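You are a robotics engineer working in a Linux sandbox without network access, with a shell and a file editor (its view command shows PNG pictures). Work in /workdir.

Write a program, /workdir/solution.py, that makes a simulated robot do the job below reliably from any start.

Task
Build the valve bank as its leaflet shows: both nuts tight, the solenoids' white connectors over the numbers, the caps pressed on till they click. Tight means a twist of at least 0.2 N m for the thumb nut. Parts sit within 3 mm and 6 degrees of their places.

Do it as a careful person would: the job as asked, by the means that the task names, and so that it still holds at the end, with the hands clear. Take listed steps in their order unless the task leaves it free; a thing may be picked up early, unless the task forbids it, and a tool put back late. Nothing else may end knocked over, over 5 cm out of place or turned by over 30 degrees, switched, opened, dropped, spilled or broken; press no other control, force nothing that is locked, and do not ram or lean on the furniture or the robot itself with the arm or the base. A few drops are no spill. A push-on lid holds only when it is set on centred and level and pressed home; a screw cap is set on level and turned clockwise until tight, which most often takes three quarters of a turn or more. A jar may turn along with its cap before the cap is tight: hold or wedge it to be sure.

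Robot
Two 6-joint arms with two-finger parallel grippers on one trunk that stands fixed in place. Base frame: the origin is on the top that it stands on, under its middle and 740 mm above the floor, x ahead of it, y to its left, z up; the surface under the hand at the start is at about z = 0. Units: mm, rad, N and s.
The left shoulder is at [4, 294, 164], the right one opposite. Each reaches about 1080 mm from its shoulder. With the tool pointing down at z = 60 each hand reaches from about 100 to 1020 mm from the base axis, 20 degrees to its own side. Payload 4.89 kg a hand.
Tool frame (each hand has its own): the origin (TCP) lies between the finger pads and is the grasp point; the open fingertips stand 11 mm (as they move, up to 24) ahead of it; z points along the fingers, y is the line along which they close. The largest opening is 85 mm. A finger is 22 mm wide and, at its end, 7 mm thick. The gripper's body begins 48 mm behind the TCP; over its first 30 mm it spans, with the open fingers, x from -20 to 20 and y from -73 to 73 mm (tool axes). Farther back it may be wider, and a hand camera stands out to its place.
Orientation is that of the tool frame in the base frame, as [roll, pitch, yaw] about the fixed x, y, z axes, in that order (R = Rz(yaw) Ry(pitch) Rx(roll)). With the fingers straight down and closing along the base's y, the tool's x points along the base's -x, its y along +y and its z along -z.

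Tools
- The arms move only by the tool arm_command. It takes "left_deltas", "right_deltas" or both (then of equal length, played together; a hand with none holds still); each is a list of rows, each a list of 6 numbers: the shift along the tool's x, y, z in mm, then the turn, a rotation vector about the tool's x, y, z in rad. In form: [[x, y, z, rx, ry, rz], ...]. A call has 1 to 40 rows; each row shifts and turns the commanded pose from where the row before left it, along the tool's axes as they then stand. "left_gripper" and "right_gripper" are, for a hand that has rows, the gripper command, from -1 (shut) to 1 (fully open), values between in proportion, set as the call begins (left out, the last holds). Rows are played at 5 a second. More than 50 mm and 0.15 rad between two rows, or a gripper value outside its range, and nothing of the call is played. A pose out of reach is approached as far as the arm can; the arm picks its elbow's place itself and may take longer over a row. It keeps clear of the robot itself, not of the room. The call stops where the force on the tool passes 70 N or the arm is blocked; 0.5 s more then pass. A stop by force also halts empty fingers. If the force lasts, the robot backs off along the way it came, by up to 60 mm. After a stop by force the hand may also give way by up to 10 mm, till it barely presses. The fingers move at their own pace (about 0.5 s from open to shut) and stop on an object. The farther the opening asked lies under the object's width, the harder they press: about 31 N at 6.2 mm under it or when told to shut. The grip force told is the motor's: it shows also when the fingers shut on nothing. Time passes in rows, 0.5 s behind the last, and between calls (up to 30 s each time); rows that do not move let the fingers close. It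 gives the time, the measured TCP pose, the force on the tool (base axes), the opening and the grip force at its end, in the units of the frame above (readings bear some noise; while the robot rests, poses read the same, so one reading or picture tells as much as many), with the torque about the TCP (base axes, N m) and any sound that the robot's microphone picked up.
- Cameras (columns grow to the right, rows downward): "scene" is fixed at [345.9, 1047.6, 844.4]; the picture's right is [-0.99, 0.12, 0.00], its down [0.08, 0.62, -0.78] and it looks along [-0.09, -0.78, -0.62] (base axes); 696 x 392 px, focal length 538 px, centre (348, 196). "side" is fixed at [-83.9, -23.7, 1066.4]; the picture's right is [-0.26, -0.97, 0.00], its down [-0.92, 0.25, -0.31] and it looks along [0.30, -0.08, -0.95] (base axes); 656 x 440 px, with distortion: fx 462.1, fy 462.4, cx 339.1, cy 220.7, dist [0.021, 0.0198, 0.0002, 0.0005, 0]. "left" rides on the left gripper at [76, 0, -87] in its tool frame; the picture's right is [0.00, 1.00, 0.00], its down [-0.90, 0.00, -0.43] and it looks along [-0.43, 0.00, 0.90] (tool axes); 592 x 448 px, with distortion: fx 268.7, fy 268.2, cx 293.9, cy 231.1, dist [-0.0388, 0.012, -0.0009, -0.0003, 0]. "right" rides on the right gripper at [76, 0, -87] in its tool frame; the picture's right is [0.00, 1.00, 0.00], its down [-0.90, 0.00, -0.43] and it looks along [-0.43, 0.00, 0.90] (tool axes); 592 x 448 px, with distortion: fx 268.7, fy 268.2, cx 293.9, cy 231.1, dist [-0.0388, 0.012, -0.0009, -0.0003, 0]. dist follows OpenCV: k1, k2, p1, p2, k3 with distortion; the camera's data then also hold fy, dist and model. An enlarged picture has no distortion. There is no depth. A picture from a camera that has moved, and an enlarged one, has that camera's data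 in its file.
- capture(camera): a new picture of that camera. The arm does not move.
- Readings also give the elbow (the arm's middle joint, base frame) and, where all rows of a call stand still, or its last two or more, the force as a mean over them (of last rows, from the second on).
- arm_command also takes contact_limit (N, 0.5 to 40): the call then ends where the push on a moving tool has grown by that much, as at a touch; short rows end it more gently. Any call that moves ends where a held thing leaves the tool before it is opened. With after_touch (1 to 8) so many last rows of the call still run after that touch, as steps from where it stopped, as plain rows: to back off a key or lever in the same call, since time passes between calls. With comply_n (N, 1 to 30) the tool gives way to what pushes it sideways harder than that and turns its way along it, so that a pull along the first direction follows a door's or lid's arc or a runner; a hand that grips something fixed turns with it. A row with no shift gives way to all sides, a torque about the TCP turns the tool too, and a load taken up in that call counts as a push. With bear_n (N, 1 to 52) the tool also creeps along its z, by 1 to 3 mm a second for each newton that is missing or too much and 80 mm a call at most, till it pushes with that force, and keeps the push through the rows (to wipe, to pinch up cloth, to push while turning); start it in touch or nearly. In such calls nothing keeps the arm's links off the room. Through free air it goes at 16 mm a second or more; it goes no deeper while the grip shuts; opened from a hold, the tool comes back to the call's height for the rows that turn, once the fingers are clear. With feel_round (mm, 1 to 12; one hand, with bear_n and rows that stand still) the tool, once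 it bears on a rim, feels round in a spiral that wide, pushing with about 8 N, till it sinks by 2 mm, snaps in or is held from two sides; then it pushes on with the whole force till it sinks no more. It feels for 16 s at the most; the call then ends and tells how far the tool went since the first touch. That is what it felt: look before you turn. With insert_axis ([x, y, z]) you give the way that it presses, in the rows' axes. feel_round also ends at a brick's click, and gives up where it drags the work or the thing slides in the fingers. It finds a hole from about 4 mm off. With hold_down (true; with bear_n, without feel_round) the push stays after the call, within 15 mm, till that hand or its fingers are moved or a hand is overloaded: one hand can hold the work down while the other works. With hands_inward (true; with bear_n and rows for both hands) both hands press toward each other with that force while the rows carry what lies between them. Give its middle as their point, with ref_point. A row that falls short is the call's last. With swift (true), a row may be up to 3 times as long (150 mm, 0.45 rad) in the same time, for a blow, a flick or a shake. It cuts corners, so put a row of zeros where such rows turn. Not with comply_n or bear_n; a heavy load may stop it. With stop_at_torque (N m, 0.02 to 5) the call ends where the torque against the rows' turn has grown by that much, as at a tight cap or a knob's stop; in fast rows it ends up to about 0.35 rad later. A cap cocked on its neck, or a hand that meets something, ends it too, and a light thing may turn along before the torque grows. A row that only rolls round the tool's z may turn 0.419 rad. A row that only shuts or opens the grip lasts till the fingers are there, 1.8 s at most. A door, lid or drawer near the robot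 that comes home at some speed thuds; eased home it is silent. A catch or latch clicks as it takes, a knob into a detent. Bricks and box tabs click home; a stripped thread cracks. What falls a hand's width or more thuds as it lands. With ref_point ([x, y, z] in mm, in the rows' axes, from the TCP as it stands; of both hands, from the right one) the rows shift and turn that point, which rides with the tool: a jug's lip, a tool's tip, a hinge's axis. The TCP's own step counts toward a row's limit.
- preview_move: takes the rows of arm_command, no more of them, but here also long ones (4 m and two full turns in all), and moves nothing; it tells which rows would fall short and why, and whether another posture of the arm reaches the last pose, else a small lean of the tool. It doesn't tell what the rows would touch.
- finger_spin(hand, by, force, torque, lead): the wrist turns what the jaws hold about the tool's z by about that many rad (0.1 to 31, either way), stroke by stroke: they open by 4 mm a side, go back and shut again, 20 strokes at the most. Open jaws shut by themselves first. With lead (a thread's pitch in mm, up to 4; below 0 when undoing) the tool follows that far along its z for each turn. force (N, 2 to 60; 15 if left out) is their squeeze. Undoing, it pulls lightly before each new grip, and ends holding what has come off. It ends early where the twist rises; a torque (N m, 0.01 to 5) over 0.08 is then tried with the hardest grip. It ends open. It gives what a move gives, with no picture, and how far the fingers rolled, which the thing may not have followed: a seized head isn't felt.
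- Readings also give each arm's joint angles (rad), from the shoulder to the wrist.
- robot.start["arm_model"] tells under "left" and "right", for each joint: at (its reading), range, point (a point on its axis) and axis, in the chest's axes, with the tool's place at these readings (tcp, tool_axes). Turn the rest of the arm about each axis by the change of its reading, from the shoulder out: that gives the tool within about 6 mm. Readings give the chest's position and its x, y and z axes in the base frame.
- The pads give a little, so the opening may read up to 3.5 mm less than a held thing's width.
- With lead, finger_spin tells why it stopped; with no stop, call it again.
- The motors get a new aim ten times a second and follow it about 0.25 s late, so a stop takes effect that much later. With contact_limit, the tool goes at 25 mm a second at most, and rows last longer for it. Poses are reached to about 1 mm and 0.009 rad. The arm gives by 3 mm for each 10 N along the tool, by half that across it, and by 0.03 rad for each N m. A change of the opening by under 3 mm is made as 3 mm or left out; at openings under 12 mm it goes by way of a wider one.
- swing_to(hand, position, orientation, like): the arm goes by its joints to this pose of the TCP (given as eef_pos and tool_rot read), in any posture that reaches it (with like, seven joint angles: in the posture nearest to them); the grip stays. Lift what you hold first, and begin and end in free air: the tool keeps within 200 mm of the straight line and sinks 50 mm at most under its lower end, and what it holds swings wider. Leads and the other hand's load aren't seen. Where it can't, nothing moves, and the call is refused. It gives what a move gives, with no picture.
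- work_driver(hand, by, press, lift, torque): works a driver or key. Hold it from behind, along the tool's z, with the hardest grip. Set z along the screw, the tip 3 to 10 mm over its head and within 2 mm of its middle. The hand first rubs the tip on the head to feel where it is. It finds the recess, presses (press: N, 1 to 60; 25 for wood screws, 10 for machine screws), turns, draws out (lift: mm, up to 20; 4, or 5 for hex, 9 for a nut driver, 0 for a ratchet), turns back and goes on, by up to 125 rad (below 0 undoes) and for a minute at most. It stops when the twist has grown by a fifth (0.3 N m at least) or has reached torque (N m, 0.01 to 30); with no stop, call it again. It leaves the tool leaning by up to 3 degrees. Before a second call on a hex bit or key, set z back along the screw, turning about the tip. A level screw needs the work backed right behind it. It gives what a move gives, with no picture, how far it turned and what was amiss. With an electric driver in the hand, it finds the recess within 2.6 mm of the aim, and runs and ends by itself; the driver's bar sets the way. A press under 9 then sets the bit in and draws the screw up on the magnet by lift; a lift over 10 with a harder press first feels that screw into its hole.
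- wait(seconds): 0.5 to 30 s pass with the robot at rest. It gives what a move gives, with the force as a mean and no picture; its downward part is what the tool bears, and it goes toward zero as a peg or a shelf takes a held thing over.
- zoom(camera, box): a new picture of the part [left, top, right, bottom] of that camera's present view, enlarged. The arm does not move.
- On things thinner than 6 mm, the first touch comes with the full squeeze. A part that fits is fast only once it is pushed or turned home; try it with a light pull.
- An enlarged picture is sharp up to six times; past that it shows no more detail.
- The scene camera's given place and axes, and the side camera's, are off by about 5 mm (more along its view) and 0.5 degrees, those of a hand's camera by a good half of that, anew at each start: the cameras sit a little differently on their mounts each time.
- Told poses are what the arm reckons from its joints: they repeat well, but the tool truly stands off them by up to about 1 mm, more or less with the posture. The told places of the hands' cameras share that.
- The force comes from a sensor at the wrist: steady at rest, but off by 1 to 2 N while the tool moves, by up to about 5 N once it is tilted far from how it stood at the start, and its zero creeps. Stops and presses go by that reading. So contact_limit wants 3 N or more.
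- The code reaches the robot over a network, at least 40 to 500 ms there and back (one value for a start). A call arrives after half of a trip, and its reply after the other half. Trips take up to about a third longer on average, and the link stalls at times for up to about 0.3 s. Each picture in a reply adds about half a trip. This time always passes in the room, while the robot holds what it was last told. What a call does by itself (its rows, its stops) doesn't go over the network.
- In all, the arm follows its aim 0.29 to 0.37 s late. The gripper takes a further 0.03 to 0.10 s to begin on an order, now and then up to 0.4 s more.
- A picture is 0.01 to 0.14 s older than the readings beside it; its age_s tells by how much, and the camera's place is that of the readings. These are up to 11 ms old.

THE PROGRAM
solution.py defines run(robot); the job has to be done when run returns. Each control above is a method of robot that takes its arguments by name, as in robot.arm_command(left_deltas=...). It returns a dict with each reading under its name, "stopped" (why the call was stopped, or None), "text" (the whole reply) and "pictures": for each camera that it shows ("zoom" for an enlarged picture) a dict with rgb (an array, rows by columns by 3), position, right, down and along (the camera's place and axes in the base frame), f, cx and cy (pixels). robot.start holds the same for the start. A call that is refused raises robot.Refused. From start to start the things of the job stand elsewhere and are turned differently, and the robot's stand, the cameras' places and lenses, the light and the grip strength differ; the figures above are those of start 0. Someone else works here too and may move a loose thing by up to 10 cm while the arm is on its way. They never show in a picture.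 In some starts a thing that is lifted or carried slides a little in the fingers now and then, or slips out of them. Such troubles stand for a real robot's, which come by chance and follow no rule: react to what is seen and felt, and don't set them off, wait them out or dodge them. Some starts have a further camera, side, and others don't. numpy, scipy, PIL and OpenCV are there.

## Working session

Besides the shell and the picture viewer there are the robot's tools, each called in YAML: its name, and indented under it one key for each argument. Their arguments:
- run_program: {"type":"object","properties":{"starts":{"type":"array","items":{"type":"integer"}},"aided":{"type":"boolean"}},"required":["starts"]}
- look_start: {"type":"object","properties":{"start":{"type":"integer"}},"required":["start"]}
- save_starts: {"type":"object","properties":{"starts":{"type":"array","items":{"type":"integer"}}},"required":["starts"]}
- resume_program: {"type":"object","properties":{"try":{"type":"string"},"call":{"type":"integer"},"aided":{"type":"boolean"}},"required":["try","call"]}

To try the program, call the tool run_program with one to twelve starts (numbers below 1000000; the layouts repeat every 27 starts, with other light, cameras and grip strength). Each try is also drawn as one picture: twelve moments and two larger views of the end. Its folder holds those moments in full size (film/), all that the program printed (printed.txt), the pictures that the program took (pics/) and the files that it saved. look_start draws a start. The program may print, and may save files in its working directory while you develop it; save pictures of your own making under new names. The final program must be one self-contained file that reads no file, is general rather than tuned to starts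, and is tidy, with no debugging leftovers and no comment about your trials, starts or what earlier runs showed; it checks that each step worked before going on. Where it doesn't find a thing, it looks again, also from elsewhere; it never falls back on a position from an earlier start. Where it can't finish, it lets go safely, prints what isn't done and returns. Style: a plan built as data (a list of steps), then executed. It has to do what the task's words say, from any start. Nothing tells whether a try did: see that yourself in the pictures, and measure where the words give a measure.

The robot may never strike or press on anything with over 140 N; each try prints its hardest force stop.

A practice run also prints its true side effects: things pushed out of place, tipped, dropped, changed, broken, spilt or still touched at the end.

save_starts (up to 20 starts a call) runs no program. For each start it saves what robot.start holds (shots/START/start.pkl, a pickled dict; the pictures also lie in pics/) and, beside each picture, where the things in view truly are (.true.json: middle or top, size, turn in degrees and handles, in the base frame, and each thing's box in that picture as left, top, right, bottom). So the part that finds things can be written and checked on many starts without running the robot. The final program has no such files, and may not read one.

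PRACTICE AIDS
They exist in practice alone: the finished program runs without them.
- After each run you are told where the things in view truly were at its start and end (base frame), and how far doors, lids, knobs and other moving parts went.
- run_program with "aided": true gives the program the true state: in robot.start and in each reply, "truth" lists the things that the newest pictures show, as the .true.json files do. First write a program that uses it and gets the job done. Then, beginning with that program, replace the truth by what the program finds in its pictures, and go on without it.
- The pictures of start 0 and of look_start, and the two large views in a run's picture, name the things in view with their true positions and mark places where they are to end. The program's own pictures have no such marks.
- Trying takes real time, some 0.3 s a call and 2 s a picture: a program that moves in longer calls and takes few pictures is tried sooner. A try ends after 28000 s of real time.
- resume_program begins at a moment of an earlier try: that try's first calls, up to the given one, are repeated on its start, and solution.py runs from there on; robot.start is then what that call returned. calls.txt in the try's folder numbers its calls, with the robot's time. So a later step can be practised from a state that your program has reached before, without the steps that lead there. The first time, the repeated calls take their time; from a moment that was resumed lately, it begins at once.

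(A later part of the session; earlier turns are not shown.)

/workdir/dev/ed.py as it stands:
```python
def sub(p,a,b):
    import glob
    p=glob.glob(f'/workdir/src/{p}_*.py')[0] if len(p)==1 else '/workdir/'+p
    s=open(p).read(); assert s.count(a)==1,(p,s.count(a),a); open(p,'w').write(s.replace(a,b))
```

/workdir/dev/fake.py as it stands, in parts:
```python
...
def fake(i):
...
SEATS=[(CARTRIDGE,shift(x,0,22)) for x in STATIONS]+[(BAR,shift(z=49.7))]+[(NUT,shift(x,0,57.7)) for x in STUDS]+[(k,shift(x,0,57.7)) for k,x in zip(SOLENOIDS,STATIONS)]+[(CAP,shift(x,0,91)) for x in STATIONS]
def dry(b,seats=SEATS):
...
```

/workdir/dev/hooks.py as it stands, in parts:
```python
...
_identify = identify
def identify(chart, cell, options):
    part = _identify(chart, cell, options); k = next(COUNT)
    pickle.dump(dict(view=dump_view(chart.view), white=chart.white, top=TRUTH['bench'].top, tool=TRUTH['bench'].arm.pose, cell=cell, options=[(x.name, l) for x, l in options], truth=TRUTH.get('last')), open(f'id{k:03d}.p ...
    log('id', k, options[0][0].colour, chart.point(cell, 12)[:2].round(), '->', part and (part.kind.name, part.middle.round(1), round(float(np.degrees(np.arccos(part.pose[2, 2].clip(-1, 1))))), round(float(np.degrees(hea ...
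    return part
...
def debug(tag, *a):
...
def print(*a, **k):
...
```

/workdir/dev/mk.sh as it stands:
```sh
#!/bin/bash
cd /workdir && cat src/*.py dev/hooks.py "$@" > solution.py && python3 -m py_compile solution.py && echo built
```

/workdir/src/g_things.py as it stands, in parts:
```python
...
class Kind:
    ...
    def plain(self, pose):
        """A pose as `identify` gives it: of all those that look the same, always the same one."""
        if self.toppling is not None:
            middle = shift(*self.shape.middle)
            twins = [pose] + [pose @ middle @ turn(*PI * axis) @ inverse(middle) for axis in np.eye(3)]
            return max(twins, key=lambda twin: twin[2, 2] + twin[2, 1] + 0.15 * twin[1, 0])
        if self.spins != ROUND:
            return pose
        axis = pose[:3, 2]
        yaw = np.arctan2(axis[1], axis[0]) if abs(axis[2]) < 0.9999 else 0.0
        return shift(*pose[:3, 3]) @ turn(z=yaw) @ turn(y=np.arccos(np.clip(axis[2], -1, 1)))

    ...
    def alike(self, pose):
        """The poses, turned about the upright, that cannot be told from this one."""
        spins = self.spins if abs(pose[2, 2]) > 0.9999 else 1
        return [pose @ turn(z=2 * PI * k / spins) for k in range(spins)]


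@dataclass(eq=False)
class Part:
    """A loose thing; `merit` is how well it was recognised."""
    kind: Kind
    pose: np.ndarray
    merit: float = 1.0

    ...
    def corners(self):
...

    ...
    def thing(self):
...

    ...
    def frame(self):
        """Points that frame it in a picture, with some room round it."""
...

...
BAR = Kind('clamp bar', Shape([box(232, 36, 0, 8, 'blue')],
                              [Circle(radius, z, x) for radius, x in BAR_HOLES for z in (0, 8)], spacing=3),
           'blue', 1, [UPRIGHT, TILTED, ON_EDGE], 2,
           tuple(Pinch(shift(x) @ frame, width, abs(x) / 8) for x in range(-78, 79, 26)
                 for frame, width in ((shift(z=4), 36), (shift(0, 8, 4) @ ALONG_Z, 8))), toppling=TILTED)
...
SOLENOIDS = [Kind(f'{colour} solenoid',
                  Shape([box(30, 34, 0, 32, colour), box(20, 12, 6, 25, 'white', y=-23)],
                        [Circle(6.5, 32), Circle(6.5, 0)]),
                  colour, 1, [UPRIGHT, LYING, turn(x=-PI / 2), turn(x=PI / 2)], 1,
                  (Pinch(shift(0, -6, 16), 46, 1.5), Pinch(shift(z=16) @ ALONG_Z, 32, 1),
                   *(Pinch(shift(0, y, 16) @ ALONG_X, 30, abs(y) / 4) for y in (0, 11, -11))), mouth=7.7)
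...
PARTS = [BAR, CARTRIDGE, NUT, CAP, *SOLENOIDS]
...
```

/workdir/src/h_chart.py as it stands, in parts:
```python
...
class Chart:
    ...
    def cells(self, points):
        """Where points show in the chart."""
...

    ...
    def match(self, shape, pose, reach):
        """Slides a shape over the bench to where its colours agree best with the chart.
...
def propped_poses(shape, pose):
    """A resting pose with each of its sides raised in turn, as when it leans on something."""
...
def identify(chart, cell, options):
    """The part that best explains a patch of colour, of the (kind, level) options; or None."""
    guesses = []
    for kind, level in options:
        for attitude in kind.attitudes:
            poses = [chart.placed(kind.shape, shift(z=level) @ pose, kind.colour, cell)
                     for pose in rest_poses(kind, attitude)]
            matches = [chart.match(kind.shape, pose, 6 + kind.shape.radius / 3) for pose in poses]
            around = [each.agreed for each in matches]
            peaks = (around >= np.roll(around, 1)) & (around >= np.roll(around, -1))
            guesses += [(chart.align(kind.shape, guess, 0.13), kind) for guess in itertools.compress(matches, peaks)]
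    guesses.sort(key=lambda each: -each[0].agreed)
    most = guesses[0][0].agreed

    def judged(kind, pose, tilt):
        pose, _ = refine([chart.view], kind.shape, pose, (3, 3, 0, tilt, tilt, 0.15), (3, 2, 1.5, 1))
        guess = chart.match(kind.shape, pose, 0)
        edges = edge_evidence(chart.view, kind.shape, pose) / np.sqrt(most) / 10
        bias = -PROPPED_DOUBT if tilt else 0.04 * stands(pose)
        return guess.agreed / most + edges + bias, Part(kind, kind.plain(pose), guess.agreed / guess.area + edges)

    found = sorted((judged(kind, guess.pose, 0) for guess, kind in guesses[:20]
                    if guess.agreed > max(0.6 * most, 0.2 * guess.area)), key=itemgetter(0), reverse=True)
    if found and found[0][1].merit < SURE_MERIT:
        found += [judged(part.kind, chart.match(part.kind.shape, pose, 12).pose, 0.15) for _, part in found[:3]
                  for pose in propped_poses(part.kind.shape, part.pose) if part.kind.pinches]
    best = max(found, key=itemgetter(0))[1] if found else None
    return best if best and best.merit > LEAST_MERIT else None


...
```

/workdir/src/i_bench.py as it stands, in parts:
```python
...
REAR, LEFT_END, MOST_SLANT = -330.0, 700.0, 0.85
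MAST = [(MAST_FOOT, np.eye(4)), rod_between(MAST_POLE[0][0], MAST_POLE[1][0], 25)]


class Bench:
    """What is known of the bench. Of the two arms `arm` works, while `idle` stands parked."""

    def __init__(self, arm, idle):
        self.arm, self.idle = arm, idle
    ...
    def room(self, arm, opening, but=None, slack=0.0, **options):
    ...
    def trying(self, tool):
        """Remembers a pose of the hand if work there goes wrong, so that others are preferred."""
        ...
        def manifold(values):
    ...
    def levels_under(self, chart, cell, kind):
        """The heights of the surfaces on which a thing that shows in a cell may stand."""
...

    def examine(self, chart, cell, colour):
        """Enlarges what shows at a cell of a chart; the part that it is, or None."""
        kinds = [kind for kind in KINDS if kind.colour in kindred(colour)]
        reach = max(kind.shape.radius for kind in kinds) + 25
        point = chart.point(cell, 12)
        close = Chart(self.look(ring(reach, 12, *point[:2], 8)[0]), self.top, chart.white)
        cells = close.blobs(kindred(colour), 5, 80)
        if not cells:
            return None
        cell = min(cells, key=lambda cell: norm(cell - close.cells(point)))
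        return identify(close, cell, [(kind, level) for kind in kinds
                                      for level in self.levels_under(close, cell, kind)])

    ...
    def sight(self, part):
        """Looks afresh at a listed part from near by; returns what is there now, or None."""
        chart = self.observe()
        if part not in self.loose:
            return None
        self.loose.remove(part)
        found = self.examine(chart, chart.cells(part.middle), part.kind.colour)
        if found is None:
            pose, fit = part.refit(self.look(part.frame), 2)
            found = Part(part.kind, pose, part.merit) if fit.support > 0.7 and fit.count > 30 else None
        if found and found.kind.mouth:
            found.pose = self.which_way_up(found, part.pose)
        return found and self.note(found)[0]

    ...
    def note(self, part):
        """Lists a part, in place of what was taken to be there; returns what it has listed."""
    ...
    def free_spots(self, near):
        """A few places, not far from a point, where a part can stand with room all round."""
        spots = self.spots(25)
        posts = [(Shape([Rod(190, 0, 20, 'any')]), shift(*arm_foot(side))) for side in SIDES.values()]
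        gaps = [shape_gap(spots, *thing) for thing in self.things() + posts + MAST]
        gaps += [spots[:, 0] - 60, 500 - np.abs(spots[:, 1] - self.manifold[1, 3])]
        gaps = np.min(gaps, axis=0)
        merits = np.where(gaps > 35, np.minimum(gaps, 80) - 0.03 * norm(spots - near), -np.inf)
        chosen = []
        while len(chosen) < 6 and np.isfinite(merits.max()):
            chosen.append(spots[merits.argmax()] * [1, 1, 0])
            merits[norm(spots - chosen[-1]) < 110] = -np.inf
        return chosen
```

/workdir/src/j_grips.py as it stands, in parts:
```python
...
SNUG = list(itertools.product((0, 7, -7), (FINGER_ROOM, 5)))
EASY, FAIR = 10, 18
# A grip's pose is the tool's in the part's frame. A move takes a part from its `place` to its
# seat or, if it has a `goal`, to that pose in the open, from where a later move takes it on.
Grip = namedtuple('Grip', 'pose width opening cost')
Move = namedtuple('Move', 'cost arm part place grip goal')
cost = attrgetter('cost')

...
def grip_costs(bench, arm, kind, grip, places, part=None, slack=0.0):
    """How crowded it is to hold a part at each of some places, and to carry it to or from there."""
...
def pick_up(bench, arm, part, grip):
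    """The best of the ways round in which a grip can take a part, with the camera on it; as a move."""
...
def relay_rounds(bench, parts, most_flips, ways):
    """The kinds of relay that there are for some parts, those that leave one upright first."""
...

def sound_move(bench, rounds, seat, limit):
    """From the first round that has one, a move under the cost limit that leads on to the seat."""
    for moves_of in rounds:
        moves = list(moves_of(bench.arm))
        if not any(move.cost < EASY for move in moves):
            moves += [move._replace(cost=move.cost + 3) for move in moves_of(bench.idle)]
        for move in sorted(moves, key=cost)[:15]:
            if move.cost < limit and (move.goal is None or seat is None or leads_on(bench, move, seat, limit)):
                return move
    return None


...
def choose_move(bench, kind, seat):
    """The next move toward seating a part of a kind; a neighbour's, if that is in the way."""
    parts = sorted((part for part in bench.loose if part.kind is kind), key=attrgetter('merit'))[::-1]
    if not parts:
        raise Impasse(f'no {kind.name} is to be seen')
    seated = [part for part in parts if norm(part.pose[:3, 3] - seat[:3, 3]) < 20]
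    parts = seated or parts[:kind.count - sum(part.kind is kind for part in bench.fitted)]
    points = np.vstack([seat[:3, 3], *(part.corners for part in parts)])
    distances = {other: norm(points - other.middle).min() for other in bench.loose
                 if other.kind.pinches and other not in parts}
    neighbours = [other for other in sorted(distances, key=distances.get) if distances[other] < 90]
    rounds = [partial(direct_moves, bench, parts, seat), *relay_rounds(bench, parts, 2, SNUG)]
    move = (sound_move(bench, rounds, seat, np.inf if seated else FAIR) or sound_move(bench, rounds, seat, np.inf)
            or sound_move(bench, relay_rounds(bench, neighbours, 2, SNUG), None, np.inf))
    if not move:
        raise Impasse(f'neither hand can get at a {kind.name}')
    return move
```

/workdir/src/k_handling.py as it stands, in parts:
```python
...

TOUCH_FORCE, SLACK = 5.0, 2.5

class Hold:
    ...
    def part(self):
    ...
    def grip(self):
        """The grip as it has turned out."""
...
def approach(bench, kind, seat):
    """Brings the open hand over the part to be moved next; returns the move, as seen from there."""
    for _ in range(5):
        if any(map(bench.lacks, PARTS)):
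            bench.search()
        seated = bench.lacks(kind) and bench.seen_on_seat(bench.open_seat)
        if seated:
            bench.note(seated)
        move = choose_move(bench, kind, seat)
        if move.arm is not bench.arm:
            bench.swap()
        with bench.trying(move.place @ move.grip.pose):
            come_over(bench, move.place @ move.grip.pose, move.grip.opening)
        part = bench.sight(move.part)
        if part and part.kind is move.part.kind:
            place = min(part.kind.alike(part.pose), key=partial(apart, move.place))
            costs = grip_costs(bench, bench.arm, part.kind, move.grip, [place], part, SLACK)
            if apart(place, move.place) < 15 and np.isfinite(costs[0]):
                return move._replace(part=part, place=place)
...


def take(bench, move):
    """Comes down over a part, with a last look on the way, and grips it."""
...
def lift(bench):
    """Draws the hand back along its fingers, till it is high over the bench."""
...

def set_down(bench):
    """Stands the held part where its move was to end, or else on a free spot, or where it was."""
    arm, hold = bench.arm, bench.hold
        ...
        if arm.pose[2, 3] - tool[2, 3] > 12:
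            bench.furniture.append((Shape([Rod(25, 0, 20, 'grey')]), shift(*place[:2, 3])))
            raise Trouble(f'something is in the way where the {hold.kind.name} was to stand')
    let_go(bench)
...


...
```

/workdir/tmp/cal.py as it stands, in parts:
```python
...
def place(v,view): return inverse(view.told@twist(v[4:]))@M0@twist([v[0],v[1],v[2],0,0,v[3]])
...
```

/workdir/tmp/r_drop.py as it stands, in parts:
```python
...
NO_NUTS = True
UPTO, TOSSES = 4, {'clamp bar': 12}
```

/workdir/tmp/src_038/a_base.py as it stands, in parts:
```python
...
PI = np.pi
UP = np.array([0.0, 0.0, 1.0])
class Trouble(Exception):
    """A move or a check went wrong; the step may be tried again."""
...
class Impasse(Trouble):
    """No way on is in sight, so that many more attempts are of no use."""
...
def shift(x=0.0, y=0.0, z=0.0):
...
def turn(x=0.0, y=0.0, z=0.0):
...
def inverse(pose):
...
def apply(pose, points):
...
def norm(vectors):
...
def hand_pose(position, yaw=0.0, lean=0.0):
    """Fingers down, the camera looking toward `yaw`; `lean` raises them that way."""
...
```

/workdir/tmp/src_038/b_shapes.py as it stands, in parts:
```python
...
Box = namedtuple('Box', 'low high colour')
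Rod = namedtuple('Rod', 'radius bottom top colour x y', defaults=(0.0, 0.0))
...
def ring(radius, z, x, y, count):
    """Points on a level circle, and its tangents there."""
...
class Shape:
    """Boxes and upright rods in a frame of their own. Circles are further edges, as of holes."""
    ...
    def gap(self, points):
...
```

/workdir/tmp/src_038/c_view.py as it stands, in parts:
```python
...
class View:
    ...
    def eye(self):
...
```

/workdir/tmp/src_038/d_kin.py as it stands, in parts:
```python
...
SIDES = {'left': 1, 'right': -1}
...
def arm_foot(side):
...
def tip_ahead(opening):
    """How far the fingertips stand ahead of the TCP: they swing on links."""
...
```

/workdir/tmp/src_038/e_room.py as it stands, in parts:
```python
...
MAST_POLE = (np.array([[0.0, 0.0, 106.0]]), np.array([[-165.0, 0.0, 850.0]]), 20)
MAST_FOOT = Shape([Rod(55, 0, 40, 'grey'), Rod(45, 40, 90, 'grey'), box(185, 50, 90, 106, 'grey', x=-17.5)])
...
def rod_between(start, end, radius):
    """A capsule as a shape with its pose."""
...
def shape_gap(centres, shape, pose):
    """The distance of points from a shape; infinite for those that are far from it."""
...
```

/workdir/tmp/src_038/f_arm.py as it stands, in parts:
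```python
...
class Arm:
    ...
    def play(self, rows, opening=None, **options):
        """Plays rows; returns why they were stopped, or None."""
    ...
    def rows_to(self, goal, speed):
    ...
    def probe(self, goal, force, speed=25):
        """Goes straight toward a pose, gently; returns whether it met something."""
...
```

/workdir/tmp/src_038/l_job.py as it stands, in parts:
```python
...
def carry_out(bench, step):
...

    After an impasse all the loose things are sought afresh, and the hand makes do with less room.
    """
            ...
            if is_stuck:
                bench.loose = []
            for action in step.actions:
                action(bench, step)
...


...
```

View /workdir/tmp/a.png

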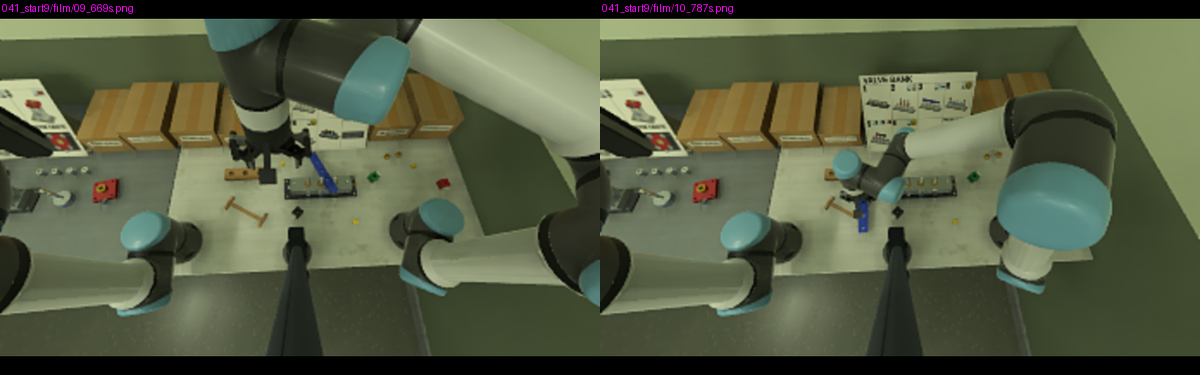

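```bash
cd /workdir; python3 - <<'E'
import sys; sys.path.insert(0,'dev')
from ed import sub
# twins
sub('g', """        \"\"\"A pose as `identify` gives it: of all those that look the same, always the same one.\"\"\"
        if self.toppling is not None:
            middle = shift(*self.shape.middle)
            twins = [pose] + [pose @ middle @ turn(*PI * axis) @ inverse(middle) for axis in np.eye(3)]
            return max(twins, key=lambda twin: twin[2, 2] + twin[2, 1] + 0.15 * twin[1, 0])
""", """        \"\"\"A pose as `identify` gives it: a slab face up, a round thing without spin about its axis.\"\"\"
        if self.toppling is not None:
            return max(self.twins(pose), key=lambda twin: twin[2, 2] + twin[2, 1])
""")
sub('g', """        return [pose @ turn(z=2 * PI * k / spins) for k in range(spins)]
""", """        return [pose @ turn(z=2 * PI * k / spins) for k in range(spins)]

    def twins(self, pose):
        \"\"\"The poses that are alike, and for a slab those in which it is turned over as well.\"\"\"
        if self.toppling is None:
            return self.alike(pose)
        middle = shift(*self.shape.middle)
        return [pose] + [pose @ middle @ turn(*PI * axis) @ inverse(middle) for axis in np.eye(3)]
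""")
sub('k', "place = min(part.kind.alike(part.pose), key=partial(apart, move.place))", "place = min(part.kind.twins(part.pose), key=partial(apart, move.place))")
# what was seen before is a candidate
sub('h', '''def identify(chart, cell, options):
    """The part that best explains a patch of colour, of the (kind, level) options; or None."""
''', '''def identify(chart, cell, options, expected=()):
    """The part that best explains a patch of colour, of the (kind, level) options; or None.

    Where no resting pose is convincing, propped ones are tried, and those of the expected parts.
    """
''')
sub('h', """        found += [judged(part.kind, chart.match(part.kind.shape, pose, 12).pose, 0.15) for _, part in found[:3]
                  for pose in propped_poses(part.kind.shape, part.pose) if part.kind.pinches]
""", """        found += [judged(part.kind, chart.match(part.kind.shape, pose, 12).pose, 0.15) for _, part in found[:3]
                  for pose in propped_poses(part.kind.shape, part.pose) if part.kind.pinches]
        found += [judged(part.kind, part.pose, 0.15) for part in expected]
""")
sub('i', "def examine(self, chart, cell, colour):", "def examine(self, chart, cell, colour, expected=()):")
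sub('i', "for level in self.levels_under(close, cell, kind)])", "for level in self.levels_under(close, cell, kind)], expected)")
sub('i', "found = self.examine(chart, chart.cells(part.middle), part.kind.colour)", "found = self.examine(chart, chart.cells(part.middle), part.kind.colour, [part])")
# posts
sub('i', """MAST = [(MAST_FOOT, np.eye(4)), rod_between(MAST_POLE[0][0], MAST_POLE[1][0], 25)]
""", """MAST = [(MAST_FOOT, np.eye(4)), rod_between(MAST_POLE[0][0], MAST_POLE[1][0], 25)]


def posts(radius):
    \"\"\"The ground within a radius of the arms' feet.\"\"\"
    return [(Shape([Rod(radius, 0, 100, 'any')]), shift(*arm_foot(side))) for side in SIDES.values()]
""")
sub('i', """        posts = [(Shape([Rod(190, 0, 20, 'any')]), shift(*arm_foot(side))) for side in SIDES.values()]
        gaps = [shape_gap(spots, *thing) for thing in self.things() + posts + MAST]
""", """        gaps = [shape_gap(spots, *thing) for thing in self.things() + posts(190) + MAST]
""")
# drags
sub('j', """# A grip's pose is the tool's in the part's frame. A move takes a part from its `place` to its
# seat or, if it has a `goal`, to that pose in the open, from where a later move takes it on.
""", """# A grip's pose is the tool's in the part's frame. A move takes a part from its `place` to its
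# seat or, if it has a `goal`, to that pose in the open, from where a later move takes it on.
# A grip of no width is that of a drag: the shut fingertips stand PRESS_GAP over the part.
PRESS_GAP = 6.0
""")
sub('j', """def sound_move(bench, rounds, seat, limit):""", '''def presses(part):
    """Yields the grips in which the shut fingertips can press on a part's top."""
    for centre in np.unique([pinch.frame[:3, 3] for pinch in part.kind.pinches], axis=0):
        column = apply(part.pose, centre) + np.arange(80)[:, None] * UP
        top = column[part.kind.shape.gap(apply(inverse(part.pose), column)) <= 0][-1]
        for yaw, lean in itertools.product(np.arange(8) * PI / 4, (0, 0.3)):
            tool = hand_pose(top, yaw, lean) @ shift(z=-PRESS_GAP - tip_ahead(0))
            yield Grip(inverse(part.pose) @ tool, 0, 0, norm(centre - part.kind.shape.middle) / 15 + 8 * lean)


def drag_moves(bench, part, arm):
    """Yields moves that drag a part over the bench to where it has more room."""
    skin, things = apply(part.pose, part.kind.shape.skin), bench.things(part) + MAST + posts(80)
    ways = np.vstack([ring(length, 0, 0, 0, 16)[0] for length in (35, 70)])
    points = skin + np.linspace(0, 1, 9)[:, None, None, None] * ways[:, None]
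    gaps = np.min([shape_gap(points, *thing) for thing in things] + [(points[..., :2] - bench.top[0]).min(-1)], 0)
    rooms = -np.exp(-gaps / 25).mean(-1)
    gains = np.where(gaps.min((0, 2)) > min(gaps[0].min(), 2) - 1.5, 1 - rooms[-1] / rooms[0], 0)
    ways, gains = ways[gains > 0.15], gains[gains > 0.15]
    takes = [pick_up(bench, arm, part, grip) for grip in presses(part)] if len(ways) else []
    for move in sorted(takes, key=cost)[:4]:
        goals = [shift(*way) @ move.place for way in ways]
        costs = move.cost + grip_costs(bench, arm, part.kind, move.grip, goals, part) + 10 * (1 - gains)
        yield move._replace(cost=costs.min(), goal=goals[costs.argmin()])


def sound_move(bench, rounds, seat, limit):''')
sub('j', '''    """The next move toward seating a part of a kind; a neighbour's, if that is in the way."""''',
 '''    """The next move toward seating a part of a kind; if none can be gripped, one that makes room."""''')
sub('j', """    move = (sound_move(bench, rounds, seat, np.inf if seated else FAIR) or sound_move(bench, rounds, seat, np.inf)
            or sound_move(bench, relay_rounds(bench, neighbours, 2, SNUG), None, np.inf))
    if not move:
        raise Impasse(f'neither hand can get at a {kind.name}')
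    return move
""", """    makeshifts = [partial(drag_moves, bench, part) for part in parts] + relay_rounds(bench, neighbours, 2, SNUG)
    for (options, target), limit in itertools.product(((rounds, seat), (makeshifts, None)), (FAIR, np.inf)):
        move = sound_move(bench, options, target, np.inf if seated else limit)
        if move:
            return move
    raise Impasse(f'neither hand can get at a {kind.name}')
""")
sub('k', """def set_down(bench):""", '''def drag(bench, move):
    """Presses the shut fingertips on a part and drags it toward its goal."""
    arm, kind, tool = bench.arm, move.part.kind, move.place @ move.grip.pose
    way = shift(*(move.goal - move.place)[:2, 3])
    bench.loose.remove(move.part)
    bench.failures.append((arm, tool))  # should it not help, the next try is a different one
    if not arm.probe(tool @ shift(z=PRESS_GAP + 6), TOUCH_FORCE):
        raise Trouble(f'the {kind.name} is no longer where it was seen')
    if (inverse(tool) @ arm.pose)[2, 3] < -5:
        raise Trouble(f'the fingers came down on something at the {kind.name}')
    arm.play(arm.rows_to(way @ arm.aim, 30), bear_n=DRAG_FORCE)
    debug('dragged', way[:2, 3])
    arm.aim = arm.pose
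    bench.note(Part(kind, kind.plain(way @ move.place)))
    lift(bench)


def set_down(bench):''')
sub('k', "TOUCH_FORCE, SLACK = 5.0, 2.5", "TOUCH_FORCE, DRAG_FORCE, SLACK = 5.0, 8.0, 2.5")
sub('k', """            bench.furniture.append((Shape([Rod(25, 0, 20, 'grey')]), shift(*place[:2, 3])))
""", """            corners = hold.kind.shape.corners
            bench.furniture.append((Shape([Box(corners.min(0) - 8, corners.max(0) + 8, 'grey')]), place))
""")
sub('l', """        with bench.trying(move.place @ move.grip.pose):
            take(bench, move)
""", """        if move.grip.width == 0:
            drag(bench, move)
            continue
        with bench.trying(move.place @ move.grip.pose):
            take(bench, move)
""")
sub('l', "                bench.loose = []\n", "                bench.loose = [thing for thing in bench.loose if thing.kind not in PARTS]\n")
sub('l', "After an impasse all the loose things are sought afresh", "After an impasse all the loose parts are sought afresh")
sub('dev/hooks.py', "def identify(chart, cell, options):\n    part = _identify(chart, cell, options)", "def identify(chart, cell, options, expected=()):\n    part = _identify(chart, cell, options, expected)")
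E
cat >> tmp/f7.py <<'E'
for i,xy,yaw in ((4,(323,-6),-91),(13,(184,-8),-90),(12,(269,-2),-92),(18,(416,-365),-87))[int(sys.argv[1])%2::2]:
    b=fake(i)
    for kind,seat in SEATS[:3]:
        p=[p for p in b.loose if p.kind is kind][0]; b.loose.remove(p); b.fitted.append(Part(kind,b.manifold@seat))
    b.loose=[p for p in b.loose if p.kind is not BAR]; b.note(Part(BAR,shift(*xy)@turn(z=np.radians(yaw))))
    print(i,xy,' '.join(dry(b,[SEATS[3]])),flush=True)
E
(timeout 550 python3 tmp/f7.py 1 12 > tmp/o1.txt 2>&1 &) ; timeout 550 python3 tmp/f7.py 2 12 | grep -E 'FAIL|w0|\('; sleep 25; grep -E 'FAIL|w0|\(|Error' tmp/o1.txt
```

```text
13 up 1.0 [126. 342.] [cla 14 w0 lean 0.30>0.30 up 1.0 [191. 368.] 9s] cla13*
11 up 1.0 [158. 502.] FAIL clamp bar
4 (323, -6) [cla 4 w0 lean 0.00>0.00 up 1.0 [372. -55.] 16s] cla5*
12 (269, -2) [cla 11 w0 lean 0.00>0.00 up 1.0 [269. -72.] 20s] cla12*
6 up 0.0 [ 43. 243.] [cla 4 w0 lean 0.00>0.00 up 0.0 [ 94. 198.] 8s] | [cla 9 w8 lean 0.35>0.55 up 0.4 [ 317. -357.] 1s] cla5*
18 up 1.0 [160. 414.] FAIL clamp bar
13 (184, -8) [cla 4 w0 lean 0.00>0.00 up 1.0 [135. -57.] 16s] cla5*
18 (416, -365) [cla 10 w0 lean 0.00>0.00 up 1.0 [ 389. -430.] 12s] cla6*
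```

```bash
cd /workdir; python3 - <<'E'
p='tmp/r_drop.py'; s=open(p).read()
s=s[:s.index("UPTO, TOSSES = 4")]+'''import os
N = int(os.getcwd().split('start')[-1])
MODES = {'bar': (4, {'clamp bar': 9}), 'cart': (3, {'cartridge': 5}), 'sol': (11, {k.name: 4 for k in SOLENOIDS}),
         'nut': (8, {'thumb nut': 5}), 'cap': (14, {'cap': 3})}
WHICH = {'bar': (4, 9, 7, 12, 13, 22), 'cart': (2, 5, 21), 'sol': (3, 6, 10)}
UPTO, TOSSES = MODES[[k for k, v in WHICH.items() if N in v][0]]
'''
open(p,'w').write(s)
E
dev/mk.sh tmp/r_drop.py
```

```text
built
```

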